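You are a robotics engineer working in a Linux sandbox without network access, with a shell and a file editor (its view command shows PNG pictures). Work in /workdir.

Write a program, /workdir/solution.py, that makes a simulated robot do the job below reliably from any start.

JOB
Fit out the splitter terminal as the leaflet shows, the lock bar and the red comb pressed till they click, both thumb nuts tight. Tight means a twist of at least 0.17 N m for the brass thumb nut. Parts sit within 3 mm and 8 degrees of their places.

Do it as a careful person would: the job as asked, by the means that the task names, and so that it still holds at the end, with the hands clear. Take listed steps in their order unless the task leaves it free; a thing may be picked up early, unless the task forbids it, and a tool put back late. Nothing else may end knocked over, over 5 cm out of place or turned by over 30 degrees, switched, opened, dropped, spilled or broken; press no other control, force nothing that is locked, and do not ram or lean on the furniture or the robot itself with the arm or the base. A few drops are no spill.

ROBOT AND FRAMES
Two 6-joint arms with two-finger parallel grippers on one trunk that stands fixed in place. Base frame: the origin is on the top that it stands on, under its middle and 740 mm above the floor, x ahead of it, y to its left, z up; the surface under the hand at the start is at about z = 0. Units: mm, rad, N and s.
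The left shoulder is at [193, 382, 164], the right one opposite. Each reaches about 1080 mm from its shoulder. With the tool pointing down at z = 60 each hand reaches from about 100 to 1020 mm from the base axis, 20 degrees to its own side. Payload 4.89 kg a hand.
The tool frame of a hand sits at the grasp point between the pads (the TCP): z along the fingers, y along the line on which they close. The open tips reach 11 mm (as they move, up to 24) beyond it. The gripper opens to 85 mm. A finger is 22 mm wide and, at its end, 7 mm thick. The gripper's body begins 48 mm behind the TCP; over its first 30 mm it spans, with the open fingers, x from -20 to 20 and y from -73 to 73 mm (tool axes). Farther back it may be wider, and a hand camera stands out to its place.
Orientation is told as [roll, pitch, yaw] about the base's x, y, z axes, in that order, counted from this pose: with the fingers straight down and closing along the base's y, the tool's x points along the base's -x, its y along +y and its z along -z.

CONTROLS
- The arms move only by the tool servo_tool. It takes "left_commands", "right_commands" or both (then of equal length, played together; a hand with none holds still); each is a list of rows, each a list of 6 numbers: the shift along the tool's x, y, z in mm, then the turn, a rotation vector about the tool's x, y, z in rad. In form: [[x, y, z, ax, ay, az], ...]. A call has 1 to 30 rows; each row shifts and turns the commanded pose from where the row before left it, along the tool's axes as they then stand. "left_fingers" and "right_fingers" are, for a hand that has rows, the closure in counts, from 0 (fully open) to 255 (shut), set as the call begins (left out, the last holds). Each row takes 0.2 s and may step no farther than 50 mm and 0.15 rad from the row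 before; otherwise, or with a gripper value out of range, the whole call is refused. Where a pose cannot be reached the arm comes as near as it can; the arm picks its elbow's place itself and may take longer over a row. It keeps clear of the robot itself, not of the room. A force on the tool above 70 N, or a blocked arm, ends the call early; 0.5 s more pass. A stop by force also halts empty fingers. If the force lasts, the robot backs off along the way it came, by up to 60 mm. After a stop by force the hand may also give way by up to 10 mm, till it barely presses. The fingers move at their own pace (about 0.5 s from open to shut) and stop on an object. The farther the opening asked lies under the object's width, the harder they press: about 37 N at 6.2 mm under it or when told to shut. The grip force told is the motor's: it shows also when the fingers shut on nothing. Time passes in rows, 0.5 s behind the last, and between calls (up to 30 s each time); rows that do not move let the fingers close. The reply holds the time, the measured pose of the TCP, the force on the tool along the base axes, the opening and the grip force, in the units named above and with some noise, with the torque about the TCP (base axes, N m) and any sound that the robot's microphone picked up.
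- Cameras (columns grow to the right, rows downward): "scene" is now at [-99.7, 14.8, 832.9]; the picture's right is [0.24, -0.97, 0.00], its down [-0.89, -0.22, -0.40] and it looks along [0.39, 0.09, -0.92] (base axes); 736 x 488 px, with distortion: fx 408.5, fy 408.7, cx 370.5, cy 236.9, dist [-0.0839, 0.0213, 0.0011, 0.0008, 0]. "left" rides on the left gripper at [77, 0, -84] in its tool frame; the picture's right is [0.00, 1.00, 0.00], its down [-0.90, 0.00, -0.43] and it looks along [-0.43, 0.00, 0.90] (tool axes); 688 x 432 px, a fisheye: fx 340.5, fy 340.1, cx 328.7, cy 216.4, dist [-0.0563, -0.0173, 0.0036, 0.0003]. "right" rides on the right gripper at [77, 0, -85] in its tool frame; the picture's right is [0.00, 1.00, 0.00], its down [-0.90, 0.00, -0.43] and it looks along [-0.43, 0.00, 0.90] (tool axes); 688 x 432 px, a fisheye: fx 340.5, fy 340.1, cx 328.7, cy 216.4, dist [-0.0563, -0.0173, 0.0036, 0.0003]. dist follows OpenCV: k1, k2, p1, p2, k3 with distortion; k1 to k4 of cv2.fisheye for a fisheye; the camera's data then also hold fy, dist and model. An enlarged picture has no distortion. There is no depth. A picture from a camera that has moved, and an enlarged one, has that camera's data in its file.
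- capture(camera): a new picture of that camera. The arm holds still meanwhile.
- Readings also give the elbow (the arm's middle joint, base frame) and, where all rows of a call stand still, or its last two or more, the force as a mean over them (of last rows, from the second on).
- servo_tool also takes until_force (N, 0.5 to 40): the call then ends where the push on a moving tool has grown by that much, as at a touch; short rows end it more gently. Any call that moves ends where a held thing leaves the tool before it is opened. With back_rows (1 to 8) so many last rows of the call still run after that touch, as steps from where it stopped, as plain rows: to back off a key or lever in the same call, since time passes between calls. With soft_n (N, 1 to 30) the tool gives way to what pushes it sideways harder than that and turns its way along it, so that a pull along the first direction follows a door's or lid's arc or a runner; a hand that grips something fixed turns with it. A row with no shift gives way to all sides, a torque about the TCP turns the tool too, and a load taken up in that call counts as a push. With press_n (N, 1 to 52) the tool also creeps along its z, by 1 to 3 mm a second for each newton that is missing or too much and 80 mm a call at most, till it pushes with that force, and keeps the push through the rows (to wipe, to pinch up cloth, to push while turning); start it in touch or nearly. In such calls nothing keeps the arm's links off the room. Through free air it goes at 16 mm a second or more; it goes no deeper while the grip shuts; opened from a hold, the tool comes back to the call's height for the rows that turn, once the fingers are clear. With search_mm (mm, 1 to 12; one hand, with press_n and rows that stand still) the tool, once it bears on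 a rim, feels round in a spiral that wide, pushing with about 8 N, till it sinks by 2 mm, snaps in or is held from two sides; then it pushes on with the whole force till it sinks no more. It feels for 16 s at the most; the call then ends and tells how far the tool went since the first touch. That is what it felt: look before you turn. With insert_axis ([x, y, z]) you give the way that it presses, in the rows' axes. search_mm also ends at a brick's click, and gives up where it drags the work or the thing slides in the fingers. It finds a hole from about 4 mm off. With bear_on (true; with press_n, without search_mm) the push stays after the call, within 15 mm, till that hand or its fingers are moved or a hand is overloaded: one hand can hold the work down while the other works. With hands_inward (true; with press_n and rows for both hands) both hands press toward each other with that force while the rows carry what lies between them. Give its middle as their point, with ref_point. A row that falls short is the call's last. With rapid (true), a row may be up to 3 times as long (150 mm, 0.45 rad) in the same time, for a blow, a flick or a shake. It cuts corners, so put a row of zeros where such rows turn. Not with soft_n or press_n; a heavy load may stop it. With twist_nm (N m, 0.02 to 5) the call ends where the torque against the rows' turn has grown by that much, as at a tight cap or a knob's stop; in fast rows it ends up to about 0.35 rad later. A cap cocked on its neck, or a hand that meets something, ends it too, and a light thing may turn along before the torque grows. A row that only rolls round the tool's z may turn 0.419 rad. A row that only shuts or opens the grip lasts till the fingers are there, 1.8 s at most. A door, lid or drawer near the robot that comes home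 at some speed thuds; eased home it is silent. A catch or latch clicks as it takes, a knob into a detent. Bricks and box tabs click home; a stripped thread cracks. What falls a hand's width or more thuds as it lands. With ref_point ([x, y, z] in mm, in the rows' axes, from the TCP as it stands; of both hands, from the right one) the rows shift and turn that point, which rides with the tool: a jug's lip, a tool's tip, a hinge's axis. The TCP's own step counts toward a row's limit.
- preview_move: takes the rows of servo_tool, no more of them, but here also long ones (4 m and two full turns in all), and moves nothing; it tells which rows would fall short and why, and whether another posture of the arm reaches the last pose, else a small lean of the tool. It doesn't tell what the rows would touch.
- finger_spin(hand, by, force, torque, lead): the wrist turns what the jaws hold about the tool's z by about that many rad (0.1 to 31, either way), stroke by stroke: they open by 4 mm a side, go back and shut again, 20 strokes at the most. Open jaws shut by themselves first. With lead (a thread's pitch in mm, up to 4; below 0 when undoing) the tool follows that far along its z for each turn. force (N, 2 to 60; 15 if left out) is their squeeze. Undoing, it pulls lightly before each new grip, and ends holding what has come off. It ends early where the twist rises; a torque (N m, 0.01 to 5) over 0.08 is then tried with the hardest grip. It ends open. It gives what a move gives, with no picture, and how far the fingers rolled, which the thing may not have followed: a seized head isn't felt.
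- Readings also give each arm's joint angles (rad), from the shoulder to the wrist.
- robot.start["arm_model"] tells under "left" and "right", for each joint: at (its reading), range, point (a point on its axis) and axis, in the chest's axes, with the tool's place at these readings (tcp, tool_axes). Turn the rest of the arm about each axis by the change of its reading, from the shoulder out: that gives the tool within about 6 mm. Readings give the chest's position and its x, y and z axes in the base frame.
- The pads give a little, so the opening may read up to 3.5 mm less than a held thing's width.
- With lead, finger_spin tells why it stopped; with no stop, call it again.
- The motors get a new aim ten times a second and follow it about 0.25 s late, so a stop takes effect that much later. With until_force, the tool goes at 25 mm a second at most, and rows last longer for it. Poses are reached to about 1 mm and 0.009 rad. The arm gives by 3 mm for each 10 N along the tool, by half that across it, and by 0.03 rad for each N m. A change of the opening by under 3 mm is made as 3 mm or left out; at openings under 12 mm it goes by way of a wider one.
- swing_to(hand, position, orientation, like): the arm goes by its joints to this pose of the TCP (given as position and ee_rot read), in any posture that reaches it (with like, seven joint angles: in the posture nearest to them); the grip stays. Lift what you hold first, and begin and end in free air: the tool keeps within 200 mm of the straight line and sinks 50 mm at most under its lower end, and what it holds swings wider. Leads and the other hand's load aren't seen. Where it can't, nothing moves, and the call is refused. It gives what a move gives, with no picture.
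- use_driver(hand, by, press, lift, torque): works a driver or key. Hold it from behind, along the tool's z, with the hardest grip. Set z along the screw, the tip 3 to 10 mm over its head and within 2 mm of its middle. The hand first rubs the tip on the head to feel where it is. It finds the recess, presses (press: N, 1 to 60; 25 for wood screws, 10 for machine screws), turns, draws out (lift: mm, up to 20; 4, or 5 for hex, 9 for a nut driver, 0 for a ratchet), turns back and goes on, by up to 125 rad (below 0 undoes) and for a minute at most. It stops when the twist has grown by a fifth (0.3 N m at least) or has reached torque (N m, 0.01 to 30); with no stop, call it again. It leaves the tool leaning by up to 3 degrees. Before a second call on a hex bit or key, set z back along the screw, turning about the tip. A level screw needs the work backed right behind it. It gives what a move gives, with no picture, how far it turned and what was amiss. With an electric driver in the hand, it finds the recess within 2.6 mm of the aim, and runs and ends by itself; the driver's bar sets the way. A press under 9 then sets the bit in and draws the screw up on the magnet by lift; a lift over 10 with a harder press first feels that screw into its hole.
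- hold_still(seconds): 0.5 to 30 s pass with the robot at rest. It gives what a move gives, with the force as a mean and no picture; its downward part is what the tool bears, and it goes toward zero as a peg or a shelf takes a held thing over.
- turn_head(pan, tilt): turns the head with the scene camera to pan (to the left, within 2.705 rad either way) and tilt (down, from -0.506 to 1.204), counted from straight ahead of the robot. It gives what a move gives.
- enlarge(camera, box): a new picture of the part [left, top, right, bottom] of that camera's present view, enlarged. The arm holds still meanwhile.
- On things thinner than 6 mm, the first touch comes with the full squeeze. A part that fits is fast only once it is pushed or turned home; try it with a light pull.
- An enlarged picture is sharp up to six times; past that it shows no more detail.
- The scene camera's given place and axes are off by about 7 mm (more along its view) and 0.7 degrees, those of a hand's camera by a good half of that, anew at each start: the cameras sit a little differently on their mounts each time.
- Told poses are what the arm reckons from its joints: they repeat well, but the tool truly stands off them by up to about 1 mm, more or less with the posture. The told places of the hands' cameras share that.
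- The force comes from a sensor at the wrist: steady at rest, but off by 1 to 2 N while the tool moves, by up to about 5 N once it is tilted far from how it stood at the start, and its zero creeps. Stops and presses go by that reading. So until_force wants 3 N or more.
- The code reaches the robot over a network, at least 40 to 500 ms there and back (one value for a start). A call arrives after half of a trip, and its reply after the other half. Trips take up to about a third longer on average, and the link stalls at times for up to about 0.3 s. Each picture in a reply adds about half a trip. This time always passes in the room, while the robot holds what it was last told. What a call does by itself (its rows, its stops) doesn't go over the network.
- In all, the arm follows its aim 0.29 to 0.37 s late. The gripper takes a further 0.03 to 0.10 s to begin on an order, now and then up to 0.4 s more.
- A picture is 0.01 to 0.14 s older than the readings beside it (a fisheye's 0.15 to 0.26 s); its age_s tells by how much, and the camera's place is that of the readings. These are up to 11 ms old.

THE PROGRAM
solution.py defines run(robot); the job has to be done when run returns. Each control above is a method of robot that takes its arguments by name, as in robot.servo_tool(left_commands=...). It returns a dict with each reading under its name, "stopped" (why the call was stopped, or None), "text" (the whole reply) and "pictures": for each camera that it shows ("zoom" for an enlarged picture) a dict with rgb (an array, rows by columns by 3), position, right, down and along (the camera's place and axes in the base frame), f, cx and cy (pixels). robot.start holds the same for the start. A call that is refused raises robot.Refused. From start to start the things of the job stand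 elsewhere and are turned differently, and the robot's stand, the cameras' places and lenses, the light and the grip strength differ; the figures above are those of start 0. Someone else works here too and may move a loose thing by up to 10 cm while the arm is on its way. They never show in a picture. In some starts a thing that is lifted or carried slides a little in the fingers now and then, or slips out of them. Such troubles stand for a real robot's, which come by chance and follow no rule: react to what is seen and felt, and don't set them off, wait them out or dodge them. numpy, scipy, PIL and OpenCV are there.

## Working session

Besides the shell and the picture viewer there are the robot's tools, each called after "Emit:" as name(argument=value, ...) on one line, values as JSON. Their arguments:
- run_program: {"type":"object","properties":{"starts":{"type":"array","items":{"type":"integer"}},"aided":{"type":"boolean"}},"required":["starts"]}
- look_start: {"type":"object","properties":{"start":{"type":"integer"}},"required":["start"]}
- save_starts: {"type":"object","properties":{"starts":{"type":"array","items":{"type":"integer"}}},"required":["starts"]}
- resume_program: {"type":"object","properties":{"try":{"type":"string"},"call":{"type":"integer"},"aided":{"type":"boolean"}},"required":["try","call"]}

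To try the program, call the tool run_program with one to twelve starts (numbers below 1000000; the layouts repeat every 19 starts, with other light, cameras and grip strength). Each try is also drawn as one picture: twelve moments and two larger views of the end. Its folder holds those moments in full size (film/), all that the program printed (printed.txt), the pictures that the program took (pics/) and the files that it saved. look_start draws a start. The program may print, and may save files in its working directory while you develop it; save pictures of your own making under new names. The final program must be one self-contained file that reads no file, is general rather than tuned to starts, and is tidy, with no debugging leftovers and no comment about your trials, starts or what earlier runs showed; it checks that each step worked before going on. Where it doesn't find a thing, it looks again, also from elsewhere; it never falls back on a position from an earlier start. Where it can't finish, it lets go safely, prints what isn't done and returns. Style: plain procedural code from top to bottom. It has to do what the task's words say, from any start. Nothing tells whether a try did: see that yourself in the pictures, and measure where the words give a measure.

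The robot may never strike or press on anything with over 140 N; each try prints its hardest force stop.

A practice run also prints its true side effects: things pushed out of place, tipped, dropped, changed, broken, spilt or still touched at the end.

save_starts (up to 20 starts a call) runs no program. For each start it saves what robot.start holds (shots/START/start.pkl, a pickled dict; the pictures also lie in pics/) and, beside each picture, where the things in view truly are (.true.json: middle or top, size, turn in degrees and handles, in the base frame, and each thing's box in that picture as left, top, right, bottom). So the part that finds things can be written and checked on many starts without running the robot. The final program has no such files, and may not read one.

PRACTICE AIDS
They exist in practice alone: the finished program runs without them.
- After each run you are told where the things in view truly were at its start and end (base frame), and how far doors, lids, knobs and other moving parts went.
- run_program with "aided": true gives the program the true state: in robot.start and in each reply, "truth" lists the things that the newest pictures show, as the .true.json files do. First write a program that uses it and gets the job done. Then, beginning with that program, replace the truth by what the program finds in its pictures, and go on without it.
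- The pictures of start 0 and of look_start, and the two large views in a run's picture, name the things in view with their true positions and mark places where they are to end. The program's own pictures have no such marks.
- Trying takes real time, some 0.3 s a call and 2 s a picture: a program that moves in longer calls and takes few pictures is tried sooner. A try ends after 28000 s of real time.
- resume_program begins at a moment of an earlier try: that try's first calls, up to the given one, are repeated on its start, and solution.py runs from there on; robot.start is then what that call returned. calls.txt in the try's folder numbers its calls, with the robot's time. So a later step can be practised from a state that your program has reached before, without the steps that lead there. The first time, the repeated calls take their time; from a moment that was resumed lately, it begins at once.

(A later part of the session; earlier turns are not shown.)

Emit:
run_program(starts=[57,48,49,50,51,52,53,54,55,56])

```text
start 57: the program ran to its end; ended at 1591 s after 530 calls; force stops 1, the hardest at 70 N; side effects: none; picture: runs/039_start57/film.png
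truly, at the start (base frame, mm): black splitter block middle [367.0, 321.0, 7.0], turned 76.0 degrees; green duplex adapter middle [204.0, 509.0, 5.0], turned 152.0 degrees; green duplex adapter middle [169.0, 364.0, 5.0], turned 51.0 degrees; green duplex adapter middle [121.0, 235.0, 5.0], turned 17.0 degrees; green duplex adapter middle [266.0, 648.0, 5.0], turned -1.0 degrees; blue duplex adapter middle [304.0, 584.0, 5.0], turned -170.0 degrees; blue duplex adapter middle [118.0, 39.0, 5.0], turned 71.0 degrees; routing drum middle [399.0, 438.0, 10.0], turned -151.0 degrees; cable grommet middle [9.0, 201.0, 8.0], turned 78.0 degrees; tray spacer middle [472.0, -168.0, 9.0], turned -99.0 degrees; routing drum middle [467.0, 550.0, 10.0], turned 18.0 degrees; cable grommet middle [254.0, 320.0, 8.0], turned 130.0 degrees; tray spacer middle [216.0, -224.0, 9.0], turned -40.0 degrees; cream splice cassette middle [80.0, -146.0, 6.0], turned -85.0 degrees; clear cassette cover middle [307.0, -137.0, 8.0], turned -87.0 degrees; orange lock bar middle [387.0, 110.0, 5.0], turned -84.0 degrees
truly, at the end (base frame, mm): black splitter block middle [285.0, 130.0, 11.0], turned 90.0 degrees; green duplex adapter middle [202.0, 151.0, 19.0], turned 90.0 degrees; green duplex adapter middle [202.0, 109.0, 19.0], turned -90.0 degrees; green duplex adapter middle [202.0, 193.0, 19.0], turned -90.0 degrees; green duplex adapter middle [202.0, 235.0, 19.0], turned -90.0 degrees; blue duplex adapter middle [202.0, 67.0, 19.0], turned -90.0 degrees; blue duplex adapter middle [202.0, 25.0, 19.0], turned 90.0 degrees; routing drum middle [285.0, 235.0, 14.0], turned 7.0 degrees; cable grommet middle [349.0, 85.0, 22.0], turned -90.0 degrees; routing drum middle [285.0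, 25.0, 14.0], turned -117.0 degrees; cable grommet middle [348.0, 175.0, 22.0], turned 90.0 degrees; cream splice cassette middle [285.0, 130.0, 28.0], turned -90.0 degrees; clear cassette cover middle [285.0, 130.0, 41.0], turned -90.0 degrees; orange lock bar middle [202.0, 130.0, 29.0], turned -90.0 degrees; brass thumb nut middle [285.0, 72.0, 45.0], turned 55.0 degrees; brass thumb nut middle [285.0, 188.0, 46.0], turned 72.0 degrees
The terminal is fitted out.

start 48: the program ran to its end; ended at 5047 s after 1712 calls; force stops 1, the hardest at 95 N; side effects: none; picture: runs/039_start48/film.png
truly, at the start (base frame, mm): black splitter block middle [378.0, 349.0, 7.0], turned -78.0 degrees; green duplex adapter middle [463.0, 217.0, 5.0], turned 33.0 degrees; green duplex adapter middle [253.0, 164.0, 5.0], turned -91.0 degrees; green duplex adapter middle [330.0, 76.0, 5.0], turned 96.0 degrees; green duplex adapter middle [295.0, 270.0, 5.0], turned -17.0 degrees; blue duplex adapter middle [360.0, 146.0, 5.0], turned 177.0 degrees; blue duplex adapter middle [186.0, 297.0, 5.0], turned 21.0 degrees; routing drum middle [144.0, 187.0, 10.0], turned -59.0 degrees; cable grommet middle [387.0, 84.0, 8.0], turned 25.0 degrees; tray spacer middle [181.0, -322.0, 9.0], turned -108.0 degrees; routing drum middle [222.0, 81.0, 10.0], turned 91.0 degrees; cable grommet middle [524.0, 161.0, 8.0], turned -141.0 degrees; tray spacer middle [244.0, -434.0, 9.0], turned -125.0 degrees; cream splice cassette middle [398.0, -614.0, 6.0], turned 177.0 degrees; clear cassette cover middle [121.0, -163.0, 8.0], turned 39.0 degrees; orange lock bar middle [444.0, 9.0, 5.0], turned -81.0 degrees
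truly, at the end (base frame, mm): black splitter block middle [335.0, -120.0, 11.0], turned -90.0 degrees; green duplex adapter middle [252.0, -100.0, 19.0], turned 90.0 degrees; green duplex adapter middle [252.0, -141.0, 19.0], turned 90.0 degrees; green duplex adapter middle [252.0, -58.0, 19.0], turned 90.0 degrees; green duplex adapter middle [252.0, -15.0, 19.0], turned 90.0 degrees; blue duplex adapter middle [252.0, -184.0, 19.0], turned 90.0 degrees; blue duplex adapter middle [252.0, -225.0, 19.0], turned 90.0 degrees; routing drum middle [336.0, -225.0, 14.0], turned 31.0 degrees; cable grommet middle [399.0, -75.0, 22.0], turned 90.0 degrees; routing drum middle [335.0, -16.0, 14.0], turned -111.0 degrees; cable grommet middle [398.0, -166.0, 22.0], turned -90.0 degrees; tray spacer middle [335.0, -62.0, 13.0], turned 162.0 degrees; cream splice cassette middle [328.0, -133.0, 24.0], turned -132.0 degrees; clear cassette cover middle [121.0, -163.0, 8.0], turned 39.0 degrees; orange lock bar middle [252.0, -120.0, 29.0], turned -90.0 degrees; brass thumb nut middle [355.0, -343.0, 9.0], turned -47.0 degrees
Not done: comb, cover, thumb nut, thumb nut

start 49: the program ran to its end; ended at 1367 s after 457 calls; force stops 0; side effects: none; picture: runs/039_start49/film.png
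truly, at the start (base frame, mm): black splitter block middle [439.0, 132.0, 7.0], turned -21.0 degrees; green duplex adapter middle [186.0, 112.0, 5.0], turned -151.0 degrees; green duplex adapter middle [261.0, 278.0, 5.0], turned -8.0 degrees; green duplex adapter middle [206.0, 257.0, 5.0], turned -168.0 degrees; green duplex adapter middle [419.0, 282.0, 5.0], turned -121.0 degrees; blue duplex adapter middle [142.0, 277.0, 5.0], turned 97.0 degrees; blue duplex adapter middle [259.0, 140.0, 5.0], turned -161.0 degrees; routing drum middle [505.0, 222.0, 10.0], turned 148.0 degrees; cable grommet middle [332.0, 370.0, 8.0], turned 58.0 degrees; tray spacer middle [128.0, -81.0, 9.0], turned -168.0 degrees; routing drum middle [109.0, 50.0, 10.0], turned -17.0 degrees; cable grommet middle [323.0, 118.0, 8.0], turned 72.0 degrees; tray spacer middle [186.0, -211.0, 9.0], turned 73.0 degrees; cream splice cassette middle [308.0, -335.0, 6.0], turned 156.0 degrees; clear cassette cover middle [276.0, -517.0, 8.0], turned 7.0 degrees; orange lock bar middle [444.0, -113.0, 5.0], turned -84.0 degrees
truly, at the end (base frame, mm): black splitter block middle [335.0, -70.0, 11.0], turned -90.0 degrees; green duplex adapter middle [252.0, 34.0, 19.0], turned 90.0 degrees; green duplex adapter middle [252.0, -49.0, 19.0], turned -90.0 degrees; green duplex adapter middle [252.0, -91.0, 19.0], turned -90.0 degrees; green duplex adapter middle [252.0, -8.0, 19.0], turned -90.0 degrees; blue duplex adapter middle [252.0, -175.0, 19.0], turned -90.0 degrees; blue duplex adapter middle [252.0, -133.0, 19.0], turned 90.0 degrees; routing drum middle [335.0, 35.0, 14.0], turned -32.0 degrees; cable grommet middle [398.0, -115.0, 22.0], turned -90.0 degrees; routing drum middle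 [335.0, -175.0, 14.0], turned 73.0 degrees; cable grommet middle [399.0, -26.0, 22.0], turned 90.0 degrees; cream splice cassette middle [335.0, -70.0, 27.0], turned 90.0 degrees; clear cassette cover middle [335.0, -70.0, 40.0], turned 90.0 degrees; orange lock bar middle [252.0, -70.0, 29.0], turned -90.0 degrees; brass thumb nut middle [335.0, -12.0, 45.0], turned 165.0 degrees; brass thumb nut middle [335.0, -128.0, 45.0], turned -158.0 degrees
The terminal is fitted out.

start 50: the program ran to its end; ended at 1383 s after 515 calls; force stops 0; side effects: none; picture: runs/039_start50/film.png
truly, at the start (base frame, mm): black splitter block middle [284.0, 386.0, 7.0], turned -139.0 degrees; green duplex adapter middle [81.0, 237.0, 5.0], turned 16.0 degrees; green duplex adapter middle [365.0, 355.0, 5.0], turned 55.0 degrees; green duplex adapter middle [343.0, 113.0, 5.0], turned -111.0 degrees; green duplex adapter middle [620.0, 167.0, 5.0], turned 21.0 degrees; blue duplex adapter middle [313.0, 171.0, 5.0], turned -173.0 degrees; blue duplex adapter middle [119.0, -31.0, 5.0], turned 32.0 degrees; routing drum middle [433.0, 131.0, 10.0], turned 120.0 degrees; cable grommet middle [586.0, 269.0, 8.0], turned 116.0 degrees; tray spacer middle [353.0, -423.0, 9.0], turned 8.0 degrees; routing drum middle [232.0, 224.0, 10.0], turned -84.0 degrees; cable grommet middle [137.0, 321.0, 8.0], turned -79.0 degrees; tray spacer middle [119.0, -270.0, 9.0], turned 166.0 degrees; cream splice cassette middle [251.0, -407.0, 6.0], turned -92.0 degrees; clear cassette cover middle [381.0, -618.0, 8.0], turned -51.0 degrees; orange lock bar middle [432.0, -105.0, 5.0], turned -93.0 degrees
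truly, at the end (base frame, mm): black splitter block middle [335.0, -121.0, 11.0], turned -90.0 degrees; green duplex adapter middle [252.0, -141.0, 19.0], turned 90.0 degrees; green duplex adapter middle [252.0, -58.0, 19.0], turned 90.0 degrees; green duplex adapter middle [252.0, -16.0, 19.0], turned -90.0 degrees; green duplex adapter middle [252.0, -100.0, 19.0], turned 90.0 degrees; blue duplex adapter middle [252.0, -183.0, 19.0], turned 90.0 degrees; blue duplex adapter middle [252.0, -225.0, 19.0], turned 90.0 degrees; routing drum middle [335.0, -15.0, 14.0], turned -127.0 degrees; cable grommet middle [399.0, -165.0, 22.0], turned 90.0 degrees; tray spacer middle [335.0, -62.0, 13.0], turned 22.0 degrees; routing drum middle [334.0, -225.0, 14.0], turned 118.0 degrees; cable grommet middle [398.0, -75.0, 22.0], turned -90.0 degrees; tray spacer middle [335.0, -178.0, 13.0], turned -114.0 degrees; cream splice cassette middle [335.0, -120.0, 28.0], turned -90.0 degrees; clear cassette cover middle [335.0, -120.0, 40.0], turned -90.0 degrees; orange lock bar middle [252.0, -120.0, 29.0], turned -90.0 degrees
The terminal is fitted out.

start 51: the program ran to its end; ended at 1280 s after 470 calls; force stops 0; side effects: none; picture: runs/039_start51/film.png
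truly, at the start (base frame, mm): black splitter block middle [190.0, 322.0, 7.0], turned 93.0 degrees; green duplex adapter middle [388.0, 107.0, 5.0], turned 7.0 degrees; green duplex adapter middle [242.0, 100.0, 5.0], turned -138.0 degrees; green duplex adapter middle [457.0, 392.0, 5.0], turned -88.0 degrees; green duplex adapter middle [233.0, 209.0, 5.0], turned -66.0 degrees; blue duplex adapter middle [161.0, -109.0, 5.0], turned -157.0 degrees; blue duplex adapter middle [85.0, 72.0, 5.0], turned -36.0 degrees; routing drum middle [589.0, 190.0, 10.0], turned 122.0 degrees; cable grommet middle [301.0, 151.0, 8.0], turned -166.0 degrees; tray spacer middle [472.0, -513.0, 9.0], turned -49.0 degrees; routing drum middle [144.0, -26.0, 10.0], turned -149.0 degrees; cable grommet middle [162.0, 105.0, 8.0], turned 159.0 degrees; tray spacer middle [319.0, -655.0, 9.0], turned 4.0 degrees; cream splice cassette middle [241.0, -510.0, 6.0], turned 169.0 degrees; clear cassette cover middle [434.0, -442.0, 8.0], turned -13.0 degrees; orange lock bar middle [453.0, -121.0, 5.0], turned -101.0 degrees
truly, at the end (base frame, mm): black splitter block middle [335.0, -121.0, 11.0], turned 90.0 degrees; green duplex adapter middle [252.0, -58.0, 19.0], turned 90.0 degrees; green duplex adapter middle [252.0, -100.0, 19.0], turned -90.0 degrees; green duplex adapter middle [252.0, -141.0, 19.0], turned 90.0 degrees; green duplex adapter middle [252.0, -16.0, 19.0], turned -90.0 degrees; blue duplex adapter middle [252.0, -183.0, 19.0], turned 90.0 degrees; blue duplex adapter middle [252.0, -225.0, 19.0], turned -90.0 degrees; routing drum middle [335.0, -15.0, 14.0], turned -104.0 degrees; cable grommet middle [399.0, -76.0, 22.0], turned 90.0 degrees; tray spacer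 middle [335.0, -179.0, 13.0], turned 176.0 degrees; routing drum middle [335.0, -225.0, 14.0], turned -81.0 degrees; cable grommet middle [399.0, -165.0, 22.0], turned -90.0 degrees; cream splice cassette middle [336.0, -120.0, 27.0], turned 90.0 degrees; clear cassette cover middle [335.0, -120.0, 40.0], turned 90.0 degrees; orange lock bar middle [252.0, -120.0, 29.0], turned -90.0 degrees; brass thumb nut middle [335.0, -178.0, 45.0], turned 49.0 degrees
The terminal is fitted out.

start 52: the program ran to its end; ended at 1310 s after 502 calls; force stops 0; side effects: none; picture: runs/039_start52/film.png
truly, at the start (base frame, mm): black splitter block middle [429.0, 298.0, 7.0], turned 115.0 degrees; green duplex adapter middle [338.0, 360.0, 5.0], turned 83.0 degrees; green duplex adapter middle [267.0, 392.0, 5.0], turned -161.0 degrees; green duplex adapter middle [322.0, 421.0, 5.0], turned 75.0 degrees; green duplex adapter middle [168.0, 117.0, 5.0], turned 80.0 degrees; blue duplex adapter middle [337.0, 279.0, 5.0], turned 54.0 degrees; blue duplex adapter middle [147.0, 196.0, 5.0], turned -8.0 degrees; routing drum middle [547.0, 403.0, 10.0], turned -22.0 degrees; tray spacer middle [281.0, -316.0, 9.0], turned -105.0 degrees; routing drum middle [435.0, 571.0, 10.0], turned -103.0 degrees; cable grommet middle [204.0, 409.0, 8.0], turned 44.0 degrees; tray spacer middle [199.0, -50.0, 9.0], turned -50.0 degrees; cream splice cassette middle [153.0, -276.0, 6.0], turned 97.0 degrees; clear cassette cover middle [335.0, -184.0, 8.0], turned -68.0 degrees; orange lock bar middle [467.0, 27.0, 5.0], turned -92.0 degrees; brass thumb nut middle [573.0, -245.0, 9.0], turned -180.0 degrees
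truly, at the end (base frame, mm): black splitter block middle [335.0, 79.0, 11.0], turned 90.0 degrees; green duplex adapter middle [252.0, 142.0, 19.0], turned 91.0 degrees; green duplex adapter middle [252.0, 59.0, 19.0], turned 91.0 degrees; green duplex adapter middle [252.0, 100.0, 19.0], turned 90.0 degrees; green duplex adapter middle [252.0, 184.0, 19.0], turned -90.0 degrees; blue duplex adapter middle [252.0, 17.0, 19.0], turned 90.0 degrees; blue duplex adapter middle [252.0, -25.0, 19.0], turned 90.0 degrees; routing drum middle [335.0, 184.0, 14.0], turned 22.0 degrees; cable grommet middle [399.0, 35.0, 22.0], turned -90.0 degrees; routing drum middle [335.0, -25.0, 14.0], turned 167.0 degrees; cable grommet middle [398.0, 125.0, 22.0], turned -90.0 degrees; cream splice cassette middle [336.0, 80.0, 27.0], turned 90.0 degrees; clear cassette cover middle [335.0, 80.0, 40.0], turned -90.0 degrees; orange lock bar middle [252.0, 80.0, 29.0], turned -90.0 degrees; brass thumb nut middle [335.0, 22.0, 45.0], turned 50.0 degrees; brass thumb nut middle [335.0, 138.0, 45.0], turned 67.0 degrees
The terminal is fitted out.

start 53: the program did not end by itself; ended at 780 s after 352 calls; force stops 0; side effects: term tray is still touched; picture: runs/039_start53/film.png
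truly, at the start (base frame, mm): black splitter block middle [150.0, 162.0, 7.0], turned 117.0 degrees; green duplex adapter middle [254.0, 269.0, 5.0], turned 89.0 degrees; green duplex adapter middle [154.0, 56.0, 5.0], turned -151.0 degrees; green duplex adapter middle [489.0, 304.0, 5.0], turned 162.0 degrees; green duplex adapter middle [278.0, 167.0, 5.0], turned -73.0 degrees; blue duplex adapter middle [354.0, 135.0, 5.0], turned -4.0 degrees; blue duplex adapter middle [370.0, 190.0, 5.0], turned 119.0 degrees; routing drum middle [484.0, 197.0, 10.0], turned -170.0 degrees; cable grommet middle [296.0, 357.0, 8.0], turned -41.0 degrees; tray spacer middle [139.0, -93.0, 9.0], turned 48.0 degrees; routing drum middle [390.0, 368.0, 10.0], turned -127.0 degrees; cable grommet middle [404.0, 114.0, 8.0], turned 2.0 degrees; tray spacer middle [417.0, -490.0, 9.0], turned -75.0 degrees; cream splice cassette middle [229.0, -360.0, 6.0], turned 75.0 degrees; clear cassette cover middle [356.0, -345.0, 8.0], turned -88.0 degrees; orange lock bar middle [454.0, -35.0, 5.0], turned -90.0 degrees
truly, at the end (base frame, mm): black splitter block middle [335.0, -71.0, 11.0], turned 90.0 degrees; green duplex adapter middle [252.0, -91.0, 19.0], turned -90.0 degrees; green duplex adapter middle [252.0, -8.0, 19.0], turned 90.0 degrees; green duplex adapter middle [252.0, -50.0, 19.0], turned 90.0 degrees; green duplex adapter middle [252.0, 34.0, 19.0], turned -90.0 degrees; blue duplex adapter middle [252.0, -175.0, 19.0], turned 90.0 degrees; blue duplex adapter middle [252.0, -133.0, 19.0], turned -90.0 degrees; routing drum middle [335.0, -175.0, 14.0], turned 167.0 degrees; cable grommet middle [398.0, -115.0, 22.0], turned 90.0 degrees; routing drum middle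 [335.0, 34.0, 14.0], turned -37.0 degrees; cable grommet middle [399.0, -26.0, 22.0], turned 90.0 degrees; cream splice cassette middle [335.0, -70.0, 72.0], turned 90.0 degrees; clear cassette cover middle [356.0, -345.0, 8.0], turned -88.0 degrees; orange lock bar middle [252.0, -70.0, 29.0], turned -90.0 degrees; brass thumb nut middle [158.0, -142.0, 9.0], turned -36.0 degrees; brass thumb nut middle [449.0, -419.0, 9.0], turned -50.0 degrees

start 54: the program ran to its end; ended at 1782 s after 630 calls; force stops 0; side effects: none; picture: runs/039_start54/film.png
truly, at the start (base frame, mm): black splitter block middle [346.0, 282.0, 7.0], turned -128.0 degrees; green duplex adapter middle [237.0, 80.0, 5.0], turned 76.0 degrees; green duplex adapter middle [424.0, 173.0, 5.0], turned -122.0 degrees; green duplex adapter middle [451.0, 7.0, 5.0], turned 32.0 degrees; green duplex adapter middle [279.0, 395.0, 5.0], turned -71.0 degrees; blue duplex adapter middle [97.0, -44.0, 5.0], turned -155.0 degrees; blue duplex adapter middle [652.0, 190.0, 5.0], turned -69.0 degrees; routing drum middle [348.0, 169.0, 10.0], turned -42.0 degrees; cable grommet middle [75.0, 24.0, 8.0], turned 125.0 degrees; tray spacer middle [568.0, -440.0, 9.0], turned -12.0 degrees; routing drum middle [115.0, 142.0, 10.0], turned -140.0 degrees; cable grommet middle [362.0, 390.0, 8.0], turned 31.0 degrees; tray spacer middle [239.0, -564.0, 9.0], turned 31.0 degrees; cream splice cassette middle [214.0, -368.0, 6.0], turned -105.0 degrees; clear cassette cover middle [322.0, -385.0, 8.0], turned -97.0 degrees; orange lock bar middle [433.0, -195.0, 5.0], turned -96.0 degrees
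truly, at the end (base frame, mm): black splitter block middle [335.0, -120.0, 11.0], turned -90.0 degrees; green duplex adapter middle [252.0, -57.0, 19.0], turned 90.0 degrees; green duplex adapter middle [252.0, -15.0, 19.0], turned -90.0 degrees; green duplex adapter middle [252.0, -99.0, 19.0], turned 90.0 degrees; green duplex adapter middle [252.0, -141.0, 19.0], turned 89.0 degrees; blue duplex adapter middle [252.0, -225.0, 19.0], turned -90.0 degrees; blue duplex adapter middle [252.0, -183.0, 19.0], turned -90.0 degrees; routing drum middle [335.0, -225.0, 14.0], turned 138.0 degrees; cable grommet middle [398.0, -165.0, 22.0], turned 90.0 degrees; tray spacer middle [335.0, -178.0, 13.0], turned -111.0 degrees; routing drum middle [335.0, -15.0, 14.0], turned 107.0 degrees; cable grommet middle [399.0, -75.0, 22.0], turned 90.0 degrees; cream splice cassette middle [335.0, -120.0, 27.0], turned -90.0 degrees; clear cassette cover middle [335.0, -120.0, 40.0], turned -90.0 degrees; orange lock bar middle [252.0, -120.0, 29.0], turned -90.0 degrees; brass thumb nut middle [335.0, -62.0, 45.0], turned 65.0 degrees
The terminal is fitted out.

start 55: the program ran to its end; ended at 1572 s after 555 calls; force stops 0; side effects: none; picture: runs/039_start55/film.png
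truly, at the start (base frame, mm): black splitter block middle [303.0, 231.0, 7.0], turned -146.0 degrees; green duplex adapter middle [457.0, 365.0, 5.0], turned -6.0 degrees; green duplex adapter middle [340.0, 342.0, 5.0], turned 1.0 degrees; green duplex adapter middle [187.0, 379.0, 5.0], turned 72.0 degrees; green duplex adapter middle [83.0, 162.0, 5.0], turned -179.0 degrees; blue duplex adapter middle [280.0, 484.0, 5.0], turned 1.0 degrees; blue duplex adapter middle [174.0, 76.0, 5.0], turned -138.0 degrees; routing drum middle [112.0, 286.0, 10.0], turned 90.0 degrees; cable grommet middle [430.0, 314.0, 8.0], turned -3.0 degrees; tray spacer middle [432.0, 73.0, 9.0], turned -152.0 degrees; routing drum middle [631.0, 283.0, 10.0], turned 108.0 degrees; cable grommet middle [404.0, 192.0, 8.0], turned 122.0 degrees; tray spacer middle [213.0, -368.0, 9.0], turned -72.0 degrees; cream splice cassette middle [61.0, -211.0, 6.0], turned -159.0 degrees; clear cassette cover middle [277.0, -291.0, 8.0], turned -84.0 degrees; orange lock bar middle [427.0, -94.0, 5.0], turned -96.0 degrees
truly, at the end (base frame, mm): black splitter block middle [335.0, -21.0, 11.0], turned -90.0 degrees; green duplex adapter middle [252.0, 42.0, 19.0], turned 90.0 degrees; green duplex adapter middle [252.0, 85.0, 19.0], turned 90.0 degrees; green duplex adapter middle [252.0, -41.0, 19.0], turned -90.0 degrees; green duplex adapter middle [252.0, 0.0, 19.0], turned 90.0 degrees; blue duplex adapter middle [252.0, -125.0, 19.0], turned 90.0 degrees; blue duplex adapter middle [252.0, -83.0, 19.0], turned -90.0 degrees; routing drum middle [335.0, -125.0, 14.0], turned -135.0 degrees; cable grommet middle [398.0, -65.0, 22.0], turned -90.0 degrees; tray spacer middle [335.0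, 38.0, 13.0], turned -64.0 degrees; routing drum middle [335.0, 84.0, 14.0], turned -153.0 degrees; cable grommet middle [399.0, 25.0, 22.0], turned -90.0 degrees; cream splice cassette middle [335.0, -20.0, 27.0], turned 90.0 degrees; clear cassette cover middle [335.0, -21.0, 40.0], turned -90.0 degrees; orange lock bar middle [252.0, -20.0, 29.0], turned -90.0 degrees; brass thumb nut middle [335.0, -78.0, 45.0], turned 135.0 degrees
The terminal is fitted out.

start 56: the program ran to its end; ended at 1620 s after 546 calls; force stops 0; side effects: none; picture: runs/039_start56/film.png
truly, at the start (base frame, mm): black splitter block middle [257.0, 136.0, 7.0], turned -171.0 degrees; green duplex adapter middle [146.0, 64.0, 5.0], turned -20.0 degrees; green duplex adapter middle [440.0, 288.0, 5.0], turned 138.0 degrees; green duplex adapter middle [373.0, 143.0, 5.0], turned -20.0 degrees; green duplex adapter middle [226.0, 411.0, 5.0], turned -40.0 degrees; blue duplex adapter middle [534.0, 160.0, 5.0], turned 170.0 degrees; blue duplex adapter middle [137.0, -62.0, 5.0], turned -124.0 degrees; routing drum middle [526.0, 267.0, 10.0], turned 156.0 degrees; cable grommet middle [226.0, 61.0, 8.0], turned 64.0 degrees; tray spacer middle [464.0, -400.0, 9.0], turned -160.0 degrees; routing drum middle [301.0, 282.0, 10.0], turned 52.0 degrees; cable grommet middle [431.0, 381.0, 8.0], turned -141.0 degrees; tray spacer middle [194.0, -357.0, 9.0], turned 77.0 degrees; cream splice cassette middle [230.0, -528.0, 6.0], turned 35.0 degrees; clear cassette cover middle [332.0, -369.0, 8.0], turned -92.0 degrees; orange lock bar middle [411.0, -129.0, 5.0], turned -89.0 degrees
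truly, at the end (base frame, mm): black splitter block middle [335.0, -120.0, 11.0], turned 90.0 degrees; green duplex adapter middle [252.0, -99.0, 19.0], turned -90.0 degrees; green duplex adapter middle [252.0, -57.0, 19.0], turned -90.0 degrees; green duplex adapter middle [252.0, -15.0, 19.0], turned 90.0 degrees; green duplex adapter middle [252.0, -141.0, 19.0], turned 90.0 degrees; blue duplex adapter middle [252.0, -225.0, 19.0], turned 90.0 degrees; blue duplex adapter middle [252.0, -183.0, 19.0], turned 90.0 degrees; routing drum middle [335.0, -225.0, 14.0], turned -2.0 degrees; cable grommet middle [399.0, -165.0, 22.0], turned 90.0 degrees; tray spacer middle [335.0, -62.0, 13.0], turned -138.0 degrees; routing drum middle [335.0, -15.0, 14.0], turned -106.0 degrees; cable grommet middle [398.0, -75.0, 22.0], turned -90.0 degrees; cream splice cassette middle [336.0, -120.0, 27.0], turned 90.0 degrees; clear cassette cover middle [336.0, -120.0, 40.0], turned -90.0 degrees; orange lock bar middle [252.0, -120.0, 29.0], turned -90.0 degrees; brass thumb nut middle [335.0, -178.0, 45.0], turned 63.0 degrees
The terminal is fitted out.
```

```bash
cd /workdir; tail -20 runs/039_start53/printed.txt; tail -25 runs/039_start53/log.txt | cut -c1-220; tail -5 runs/039_start53/calls.txt | cut -c1-300; tail -30 runs/039_start53/texts.txt | cut -c1-300; ls runs/039_start53 | head -50
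```

```text
299 650 look spacer 0.91 0.94
303 659 take spacer right True short 0.33 width 14.70 22.80 [-0.6 -1. 0.3]
304 659 grip [0.17 0.39 0.01 0.05 0.01 0. ] 0.78
308 665 load [-0.03 -0.03 0. 0.03 -0.06 -0. ] 0.72 [-0.0, 0.0, -0.1, 0.72] [-0.0, -0.0, -0.2, 0.72] [-0.0, 0.0, -0.0, 0.71] [1.9, -1.4, -42.8, 0.68]
308 665 seat [-0.31 0.07 -0.06 0.46 0.57 0.61]
310 674 insert spacer miss [0.01 -0.63 0.8 ] short 0.20 [-1.9 -0.4 6.9] None
313 677 seat [-0.05 -0.02 0.09 0.74 0.26 0.63]
313 677 seated [0.08 -0.15 -0.13 0.2 0.53 0. ] 0.91
313 677 CHECKPOINT
316 683 look spacer 0.94 0.94
320 692 take spacer right True short 0.63 width 15.20 23.30 [-0.7 -1. 1.1]
321 692 grip [0.89 0.41 -0.02 0.02 0.06 0. ] 0.76
325 700 load [-0.35 0.01 -0.08 0. -0.31 -0. ] 0.70 [-0.3, -0.1, -0.3, 0.7] [-0.0, -0.6, -0.4, 0.69] [-0.5, 0.0, -0.1, 0.72] [1.4, -1.3, -43.5, 0.75]
325 700 seat [0.36 -0.03 -0.09 -0.58 0.82 0.36]
327 709 insert spacer miss [0.16 -0.26 0.64] short -0.05 [-1.2 -1.2 0.5] stopped in row 28 (right hand)
330 712 seat [0.72 -0.18 0. -0.39 0.27 0.15]
330 712 seated [0.19 0.14 -0.01 -0.32 0.61 -0. ] 0.72
330 712 CHECKPOINT
330 712 choice right 56.00 70.00 17.52 lean 0.30 0 0
333 722 look cassette 0.79 0.79
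337 733 take cassette right False short 0.41 width 56.10 27.00 [-1.7 -0.7 0. ]
340 746 put down [324.31 -469.82] 0.20 True stopped in row 23 (right hand)
345 757 look cassette 0.88 0.88
349 770 take cassette right True short 0.26 width 56.10 30.40 [-1.1 -1.2 0.5]
350 770 grip [0.25 0.04 0.34 0.09 -0.91 1.71] 0.86
348 768.8 s servo_tool
349 770.1 s servo_tool
350 771.0 s enlarge
351 776.0 s servo_tool
352 779.6 s servo_tool
right_gripper_width: 56.1
right_grip_force: 30.6
right_joint angles: [-0.705, -0.482, 0.0, 2.621, 2.138, 1.574, 2.438]
right_elbow: [-85.1, -287.0, 540.9]
right joints allow a turn about the tool's z of: [0.524, -5.411]
chest position: [-0.0, 0.0, 164.0]
chest axes: [[1.0, 0.0, 0.0], [0.0, 1.0, 0.0], [0.0, 0.0, 1.0]]
head pan, tilt: [0.0, 1.201]
#352 servo_tool {'right_commands': (13, array([ 262.17, -242.77,   -4.95,   -0.  ,    0.  ,   -1.57]))}
time_s: 779.6
left_position: [191.4, 170.3, 619.8]
left_ee_rot: [-0.002, -0.004, -0.801]
left_force: [-0.8, 0.1, -0.3]
left_moment: [-0.03, -0.12, -0.02]
left_gripper_width: 53.9
left_grip_force: 0.0
left_joint angles: [0.59, -0.279, 0.0, 1.021, 0.744, 1.569, -0.211]
left_elbow: [-41.0, 479.1, 573.1]
right_position: [334.4, -69.7, 90.1]
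right_ee_rot: [0.002, -0.007, -1.576]
right_force: [-1.3, -1.1, -0.8]
right_moment: [0.17, -0.22, 0.0]
right_gripper_width: 56.1
right_grip_force: 29.7
right_joint angles: [0.604, 0.066, 0.0, 2.215, 2.278, 1.578, 2.18]
right_elbow: [79.0, -397.9, 588.1]
right joints allow a turn about the tool's z of: [0.873, -5.236]
chest position: [-0.0, 0.0, 164.0]
chest axes: [[1.0, 0.0001, 0.0], [-0.0001, 1.0, 0.0], [0.0, 0.0, 1.0]]
head pan, tilt: [0.0, 1.201]
calls.txt
cp038.pk
cp055.pk
cp074.pk
cp091.pk
cp109.pk
cp127.pk
cp149.pk
cp174.pk
cp224.pk
cp243.pk
cp261.pk
cp278.pk
cp295.pk
cp313.pk
cp330.pk
d038_tile0.pkl
d038_tile1.pkl
d038_tile2.pkl
d038_tile3.pkl
d038_tile4.pkl
d038_tile5.pkl
d041_look.jpg
d041_look.pkl
d046_grip.jpg
d046_grip.pkl
d050_load.jpg
d050_load.pkl
d055_seated.jpg
d055_seated.pkl
d059_look.jpg
d059_look.pkl
d064_grip.jpg
d064_grip.pkl
d069_load.jpg
d069_load.pkl
d074_seated.jpg
d074_seated.pkl
d077_look.jpg
d077_look.pkl
d082_grip.jpg
d082_grip.pkl
d086_load.jpg
d086_load.pkl
d091_seated.jpg
d091_seated.pkl
d095_look.jpg
d095_look.pkl
d100_grip.jpg
d100_grip.pkl
```

```bash
cd /workdir; cat tools/lf.py; grep -n CHECKPOINT runs/039_start48/log.txt | tail -6; awk '/take spacer/{f=1} f' runs/039_start48/log.txt | cut -c1-200 | head -120
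```

```text
import sys,glob
d=glob.glob('/workdir/runs/'+sys.argv[1]+'*')[0];a=int(sys.argv[2]) if len(sys.argv)>2 else 0;b=int(sys.argv[3]) if len(sys.argv)>3 else 99999
for l in open(d+'/log.txt'):
    w=l.split(' ',2);t=w[2].strip();k=t.split()[0]
    if not a<=int(w[0])<=b or k in('grip','load','seat','seated','calibrated','housing','look','TEXT','spin','slid','LEAD-IN') or t.startswith("[('"): continue
    if k=='take' and 'True' in t: continue
    if k=='insert': t='insert '+t.split('short')[1].split()[0]
    if k=='take' and 'failed' not in t: t=t.split('[')[0]
    t=t.replace('; the commanded pose is now the measured one','').replace('stopped in ','').replace(' adapter','').replace('CHECKPOINT','CP')
    if k=='put': t=t.split(' row')[0]
    print(w[0],t[:130])
111:247 496 CHECKPOINT
120:266 541 CHECKPOINT
129:283 575 CHECKPOINT
145:317 655 CHECKPOINT
158:358 757 CHECKPOINT
170:379 803 CHECKPOINT
294 606 take spacer right False short 1.27 width 15.50 28.60 [0.8 0.2 0.3]
297 614 put down [313.96 -346.07] -0.10 True stopped in row 23 (right hand)
302 621 look spacer 0.72 0.72
306 629 take spacer right True short 1.61 width 15.50 27.90 [-0.7 1.3 -0.4]
307 629 grip [0.42 0.13 0.01 -0.05 -0.02 -0. ] 0.63
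312 642 load [-0.03 0.05 -0.01 -0.02 -0.05 0. ] 0.72 [-0.0, -0.0, -0.0, 0.72] [-0.0, -0.0, -0.1, 0.73] [-0.0, 0.0, -0.0, 0.72] [2.0, -1.5, -41.9, 0.76]
312 642 seat [-0.44 0.22 -0.11 0.06 0.31 -1.02]
314 651 insert spacer miss [0.15 -0.33 -2.05] short 0.11 [-2.3 0.8 5.6] None
317 655 seat [-0.13 0.37 0.14 0.02 0.04 -0.56]
317 655 seated [0.41 -0.5 -0.09 -0.05 -0.24 0. ] 0.94
317 655 CHECKPOINT
317 655 choice right 16.00 30.00 19.96 lean 0.45 0 0
321 667 look spacer 0.76 0.77
325 676 take spacer right False short 0.84 width 14.80 22.30 [1.5 0.2 -1.1]
328 687 put down [193.47 -195.53] 7.80 False stopped in row 21 (right hand)
340 709 fallen spacer 3 0.65 [-143.98 -73.87 0.66] tilt 0.02 off 2.64
347 730 take spacer right True short 0.82 width 14.80 22.70 [-0.5 0.9 -0.7]
348 730 grip [0.5 0.13 0.01 -0.04 -0. -0. ] 0.67
353 744 load [0.03 -0.02 0.01 0.01 -0.01 0. ] 0.69 [0.0, 0.0, -0.0, 0.69] [-0.0, 0.1, -0.1, 0.69] [0.0, 0.0, -0.0, 0.69] [1.9, -1.4, -41.6, 0.75]
353 744 seat [-0.21 -0.03 -0.04 -0.68 0.76 -1.66]
355 753 insert spacer miss [-0.12 -0.25 2.2 ] short 0.06 [-2.7 -0.2 7.6] None
358 757 seat [0.15 -0.07 0.33 -0.1 0.14 -1.18]
358 757 seated [0.3 -0.13 0.12 0.19 -0.27 -0. ] 0.79
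358 757 CHECKPOINT
361 764 look cassette 0.83 0.83
365 773 take cassette right True short 0.63 width 56.20 27.90 [-0.1 1.4 0. ]
366 773 grip [0.1 0.23 0.09 -0.06 0.58 -1.25] 0.85
370 782 load [0.02 -0.14 0.18 -0.01 -0.79 0.53] 0.70 [0.0, 0.2, -0.8, 0.7] [-0.0, 0.3, -0.2, 0.69] [0.0, 0.2, -0.5, 0.7] [-0.0, 0.3, -0.5, 0.69]
370 782 seat [-0.09 0.28 -0.14 -0.42 0.03 -0.85]
372 790 insert cassette miss [-0.26 -0.22 4.07] short 8.11 [-0.1 0.9 -0.4] stopped in row 18 (right hand)
374 792 load [-0.28 -0.25 0.16 -0.01 61.89 2.52] 0.76 [0.1, 0.0, 0.1, 0.37] [-0.3, -3.6, -0.8, 0.46] [1.1, 0.1, 0.2, 0.52] [-0.3, 0.2, 61.9, 0.76]
374 792 seat [-0.19 0.44 0.16 -0.37 0.19 -1.04]
376 800 insert cassette miss [0.04 0.02 -3.62] short -0.51 [-1.3 1.3 5.7] None
379 803 seat [-0.03 -0.04 -0.21 -0.54 0.48 0.52]
379 803 seated [0.54 -0.01 -0.29 0.17 -3.72 -4.89] 0.80
379 803 CHECKPOINT
382 813 look comb 0.79 0.79
386 823 take comb right True short 0.73 width 24.10 31.40 [0.3 0.8 0.2]
387 823 grip [0.51 0.11 -0.06 0.02 0.2 1.32] 0.59
389 830 STOP ['stopped in row 16 (right hand): the held thing left the tool; the commanded pose is now the measured one']
389 830 LEAD-IN FAILED stopped in row 16 (right hand): the held thing left the tool; the commanded pose is now the measured one 15.10
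401 852 fallen comb 3 0.87 [4.56 0.24 27.7 ] tilt 0.17 off 4.35
401 852 choice right 40 54 19.69 lean 0.04 0 0
407 892 take comb right False short 0.60 width 40.00 40.20 [0. 0.5 0.3]
410 907 put down [445.69 -120.24] 1.77 True stopped in row 23 (right hand)
415 916 look comb 0.92 0.92
419 925 take comb right True short 1.56 width 24.10 31.10 [-0.2 0.9 -0.6]
420 925 grip [-0.05 0.16 -0.13 -0.06 0.39 2.24] 0.77
423 936 STOP ['stopped in row 4 (right hand): the held thing left the tool; the commanded pose is now the measured one']
423 936 LEAD-IN FAILED stopped in row 4 (right hand): the held thing left the tool; the commanded pose is now the measured one 15.80
435 957 fallen comb 3 0.88 [-0.31 0. 27.82] tilt 0.05 off 0.16
435 957 choice right 24 29 16.09 lean 0.05 0 0
441 990 take comb right False short 0.77 width 11.50 15.60 [-15.6 -1.2 12.8]
441 990 take failed comb 0.77 11.50 None
442 992 TEXT ['heard: snap']
452 1011 fallen comb 3 0.70 [-0.22 -0.01 19.05] tilt 0.02 off 0.09
452 1011 choice right 40 54 57.28 lean 0.88 0 0
458 1045 take comb right False short 0.14 width 40.00 39.80 [-2.8 2.8 -2.7]
460 1056 TEXT ['heard: pop']
462 1065 put down [456.86 -221.29] -3.14 False None
474 1091 fallen comb 3 0.85 [121.78 -100.31 -0.25] tilt 0.19 off 0.19
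474 1091 choice right 24 38 13.34 lean 0.24 0 0
480 1124 take comb right False short 1.03 width 24.50 39.70 [-0.8 1.6 -1. ]
483 1135 put down [455.3 -220.26] 1.41 True stopped in row 23 (right hand)
488 1142 look comb 0.84 0.84
492 1151 take comb right True short 0.32 width 24.10 31.70 [-0.2 1.2 -0.1]
493 1151 grip [0.27 0.07 -0.11 0.06 0.24 0.56] 0.64
497 1159 load [-0.03 0. -0.06 0.09 0.18 -0.61] 0.79 [-0.0, -0.1, 0.2, 0.79] [0.1, -0.3, 0.6, 0.79] [-0.0, -0.1, 0.2, 0.79] [1.5, -2.3, -41.6, 0.77]
497 1159 seat [-0.31 0.35 -0.16 -0.21 -0.13 -0.87]
499 1164 insert comb miss [0.06 0.01 -4.08] short 8.88 [0.2 1. 1.1] stopped in row 3 (right hand)
501 1166 load [-0.01 -0.03 -0.07 0.11 0.18 -0.42] 0.79 [-0.0, -0.1, 0.2, 0.79] [0.1, -0.3, 0.6, 0.8] [0.0, -0.1, 0.2, 0.79] [0.4, -0.8, -0.5, 0.81]
501 1166 seat [-0.07 0.3 -0.11 -0.21 -0.18 -1.16]
503 1171 insert comb miss [-0.43 -0.61 2.95] short 8.63 [-0.1 1.4 0.6] stopped in row 5 (right hand)
505 1172 load [-0.02 -0.03 -0.09 0.1 0.22 -1.5 ] 0.80 [-0.0, -0.1, 0.2, 0.8] [0.1, -0.4, 0.8, 0.81] [0.0, -0.2, 0.2, 0.81] [0.6, -1.1, 1.5, 0.82]
505 1172 seat [0.01 0.25 -0.26 -0.08 0.09 -0.39]
507 1178 insert comb miss [-0.96 -0.11 -1.01] short 8.40 [0.2 1. 0.9] stopped in row 6 (right hand)
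509 1180 load [0.22 -0.01 0.03 -0.03 0.08 -3.61] 0.78 [0.2, 0.0, 0.1, 0.78] [0.1, 0.1, 0.4, 0.78] [0.3, -0.0, 0.0, 0.79] [0.6, -0.9, 38.2, 0.82]
509 1180 seat [-0.11 0.26 -0.18 -0.21 -0.16 -1.12]
511 1185 insert comb miss [0.37 0.01 -2.89] short 7.49 [0.2 0.4 2.2] stopped in row 6 (right hand)
512 1201 STOP ['stopped in row 3 (right hand): it sank and bears again, or is held from two sides; the commanded pose is now the measured one']
512 1201 search 1.29 [-0.43 -0.07] stopped in row 3 (right hand): it sank and bears again, or is held from two sides; the commanded pose is now the measured one
516 1209 touch 0 2.61
529 1232 fallen comb 3 0.64 [1.16 -2.14 25.57] tilt 0.18 off 2.43
529 1232 choice right 40 54 41.30 lean 0.46 0 0
535 1263 take comb right False short 0.43 width 40.00 40.00 [-1.6 2.6 -0.9]
538 1274 put down [444.85 -120.67] -0.62 True stopped in row 23 (right hand)
543 1283 look comb 0.91 0.91
547 1292 take comb right True short 0.55 width 24.10 31.30 [0. 1.2 0.2]
548 1292 grip [0.42 0.17 -0.07 -0.03 0.39 -0.12] 0.76
552 1303 load [0. -0.11 -0.04 0.11 0.15 -0.9 ] 0.80 [0.0, -0.0, 0.1, 0.8] [0.0, -0.1, 0.2, 0.8] [0.0, -0.1, 0.1, 0.79] [1.2, -1.7, -36.0, 0.84]
552 1303 seat [-0.08 0.4 0.1 -0.37 -0.33 -0.52]
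554 1308 insert comb miss [-0.01 -0.14 -1.08] short 3.49 [-0.3 1.3 0.6] stopped in row 5 (right hand)
556 1310 load [0.02 -0.11 -0.05 0.05 0.27 -0.92] 0.81 [0.0, -0.1, 0.3, 0.81] [0.1, -0.2, 0.7, 0.81] [0.0, -0.1, 0.3, 0.81] [0.3, -0.6, -0.2, 0.81]
556 1310 seat [-0.44 0.2 -0.07 -0.22 -0.06 -0.62]
558 1315 insert comb miss [-0.2 0.14 -0.75] short 3.11 [-0.1 0.6 0.3] stopped in row 6 (right hand)
559 1333 search 2.41 [-1.59 0.72] None
563 1341 touch 0 2.31
564 1344 press -0.29 [-1.1 -0.9 10.1] False
565 1347 press -1.09 [-1.4 0.9 21.1] False
566 1349 press -1.39 [-3.9 -0.8 32.8] False
567 1351 press -1.49 [-4.7 -2. 41.6] False
571 1358 touch 0 -0.09
572 1361 press -1.59 [1.2 -0.3 14.7] False
573 1364 press -1.99 [-1.2 -3. 26.4] False
574 1366 press -2.19 [-2.6 -4.4 38. ] False
575 1368 press -2.39 [-3.4 -4.7 45.1] False
588 1391 fallen comb 3 0.86 [-11.45 -6.86 26.28] tilt 0.04 off 13.34
588 1391 choice right 40 54 33.91 lean 0.04 0 0
594 1421 take comb right False short 0.84 width 40.00 39.70 [0.1 0.8 0.9]
597 1432 put down [444.94 -120.81] 0.77 True stopped in row 23 (right hand)
602 1441 look comb 0.88 0.88
606 1450 take comb right True short 1.03 width 24.10 31.20 [0.2 0.8 -0.2]
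607 1450 grip [0.63 0.07 -0.21 0.08 0.47 0.03] 0.79
611 1457 load [-0.09 -0.02 -0.05 -0.01 0.24 -0.35] 0.81 [-0.1, -0.1, 0.2, 0.81] [0.0, -0.2, 0.4, 0.81] [-0.1, -0.1, 0.3, 0.81] [1.2, -1.9, -36.4, 0.8]
611 1457 seat [-0.18 0.25 -0.14 0.03 0.25 -0.34]
613 1462 insert comb miss [-0.18 -0.21 3.32] short 4.87 [0.1 0.6 0.5] stopped in row 6 (right hand)
615 1464 load [-0.09 -0.04 -0.06 0.05 0.15 -0.02] 0.80 [-0.1, -0.1, 0.2, 0.8] [0.0, -0.3, 0.4, 0.81] [-0.1, -0.1, 0.2, 0.8] [1.1, -1.7, -33.6, 0.83]
615 1464 seat [-0.05 0.46 0.06 -0.1 -0.21 0.05]
617 1469 insert comb miss [-0.22 0.62 2.32] short 4.17 [-0.3 1. 0. ] stopped in row 6 (right hand)
618 1487 search -1.63 [-1.19 3.08] None
```

```bash
cd /workdir; cat runs/039_start53/printed.txt | head; ls -la runs/039_start53 | grep -v '\.pk\|\.jpg'; ls runs/039_start53/*.jpg | tail -3; df -h /workdir /tmp; du -sh runs; free -m
```

```text
total 1138876
drwxr-xr-x  4 agent agent      4096 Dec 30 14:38 .
drwxr-xr-x 91 agent agent      4096 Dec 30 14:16 ..
-rw-r--r--  1 agent agent      7693 Jan  1  1970 calls.txt
drwxr-xr-x  2 agent agent      4096 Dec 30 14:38 film
-rw-r--r--  1 agent agent   1652006 Jan  1  1970 film.png
-rw-r--r--  1 agent agent     10093 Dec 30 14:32 log.txt
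drwxr-xr-x  2 agent agent      4096 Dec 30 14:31 pics
-rw-r--r--  1 agent agent         0 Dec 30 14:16 printed.txt
-rw-r--r--  1 agent agent    101351 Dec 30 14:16 solution.py
-rw-r--r--  1 agent agent    255904 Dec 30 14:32 texts.txt
runs/039_start53/d333_look.jpg
runs/039_start53/d345_look.jpg
runs/039_start53/d350_grip.jpg
Filesystem      Size  Used Avail Use% Mounted on
/dev/vda        252G   56G   26G  69% /
/dev/vda        252G   56G   26G  69% /
54G	runs
               total        used        free      shared  buff/cache   available
Mem:            3984         332        3711          13         130        3652
Swap:              0           0           0
```

```bash
cd /workdir; python tools/lf.py 039_start48 618 1000 | head -60; cat tools/mj.py; ls runs/039_start48/*.jpg | sed -n '/d3[4-9]\|d4[0-6]/p' | xargs -n1 basename | tr '\n' ' '
```

```text
618 search -1.63 [-1.19 3.08] None
622 touch 0 -1.49
623 press -1.99 [-4.4 -2.7 19.9] False
624 press -1.99 [-3.8 -5.3 30.8] False
625 press -2.09 [-6.8 -7.3 41.4] False
626 press -2.19 [-9. -9. 50.5] False
630 touch 0 -1.39
631 press -1.89 [-4.3 -2.3 19.7] False
632 press -1.99 [-4.3 -4.6 30.8] False
633 press -2.19 [-6.8 -6.5 42. ] False
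634 press -2.29 [-8.5 -7.5 50.3] False
647 fallen comb 3 0.62 [-2.87 3.41 23.86] tilt 0.18 off 4.46
647 choice right 24 29 40.82 lean 0.18 0 0
654 take comb right False short 1.00 width 11.20 0.60 
654 take failed comb 1.00 11.20 None
665 fallen comb 3 0.75 [-11.57 2.24 20.74] tilt 1.07 off 8.78
665 choice right 40.00 54.00 119.31 lean 0.22 0 0
671 take comb right False short 1.27 width 26.60 1.10 
671 take failed comb 1.27 26.60 None
682 fallen comb 3 0.50 [-3.59 3.7 22.68] tilt 0.10 off 8.12
682 choice right 24 29 87.20 lean 0.37 0 0
689 take comb right False short 0.62 width 24.10 39.80 
692 put down [445.73 -119.82] -0.15 True
708 insert 4.65
712 insert 4.19
713 search -1.01 [0.3 1.15] None
717 touch 0 -1.29
718 press -1.69 [-4.4 -2.7 16.8] False
719 press -1.89 [-7.5 -5.5 31.1] False
720 press -1.99 [-10.5 -7.5 42.4] False
721 press -2.09 [-12.2 -9.2 50.6] False
725 touch 0 -1.19
726 press -1.59 [-4.4 -2.8 16.7] False
727 press -1.99 [-7.5 -5.6 30.6] False
728 press -2.19 [-10. -7.8 42. ] False
729 press -2.29 [-12.3 -9. 50.8] False
742 fallen comb 3 0.48 [-1.12 0.32 22.8 ] tilt 0.06 off 1.16
746 touch 0 -1.09
747 press -1.59 [-2.3 2.7 16.6] False
748 press -1.89 [-3.5 4.4 26.4] False
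749 press -1.99 [-2.8 3.9 35. ] False
750 press -2.09 [-3.8 5.1 41.8] False
754 touch 0 -1.39
755 press -1.79 [-2.6 2.8 17.1] False
756 press -1.89 [-4.2 4.6 26.4] False
757 press -2.09 [-5.7 6.5 36.2] False
758 press -2.19 [-6.9 7.7 43.2] False
762 in seat False
772 fallen comb 3 0.49 [-1.85 0.9 23.98] tilt 0.08 off 2.06
772 choice right 24 29 64.69 lean 0.23 0 0
779 take comb right False short 0.74 width 24.10 39.30 
782 put down [446.05 -120.55] 1.54 True
798 insert -0.38
802 touch 0 -1.19
803 press -1.69 [-3.7 -2.5 19.4] False
804 press -1.79 [-6.7 -4.7 30.7] False
805 press -1.89 [-6.3 -6.4 41.2] False
806 press -2.09 [-8.3 -4.9 49.3] False
810 touch 0 -1.19
811 press -1.69 [-3.7 -2.4 19.4] False
import sys,glob,cv2,os
sys.path.insert(0,'/workdir/tools')
from dev import *
for f in glob.glob('/workdir/v/*'): os.remove(f)
d=glob.glob('/workdir/runs/'+sys.argv[1]+'*')[0];cols=int(sys.argv[2]);size=int(sys.argv[3])
fs=[f for p in sys.argv[4:] for f in sorted(glob.glob(d+'/d'+p+'*.jpg'))]
sheet([label(cv2.imread(f),os.path.basename(f)[:-4]) for f in fs],cols,'/workdir/v/a.png',size)
d340_fallen0.jpg d340_fallen1.jpg d340_fallen2.jpg d348_grip.jpg d353_load.jpg d358_seated.jpg d361_look.jpg d366_grip.jpg d370_load.jpg d374_load.jpg d379_seated.jpg d382_look.jpg d387_grip.jpg d401_fallen0.jpg d401_fallen1.jpg d401_fallen2.jpg d415_look.jpg d420_grip.jpg d435_fallen0.jpg d435_fallen1.jpg d435_fallen2.jpg d452_fallen0.jpg d452_fallen1.jpg d452_fallen2.jpg 
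```

```bash
cd /workdir; du -sh runs/039_*; python tools/mj.py 039_start48 3 520 379 401 435 452 497 529; python -c "
import cv2
a=cv2.imread('/workdir/runs/039_start53/film.png');print(a.shape);cv2.imwrite('/workdir/v/b.png',cv2.resize(a,None,fx=.6,fy=.6,interpolation=cv2.INTER_AREA))"
```

```text
1.1G	runs/039_start48
2.3G	runs/039_start49
2.4G	runs/039_start50
263M	runs/039_start51
2.2G	runs/039_start52
1.2G	runs/039_start53
2.7G	runs/039_start54
2.8G	runs/039_start55
3.0G	runs/039_start56
2.8G	runs/039_start57
(1000, 1280, 3)
```

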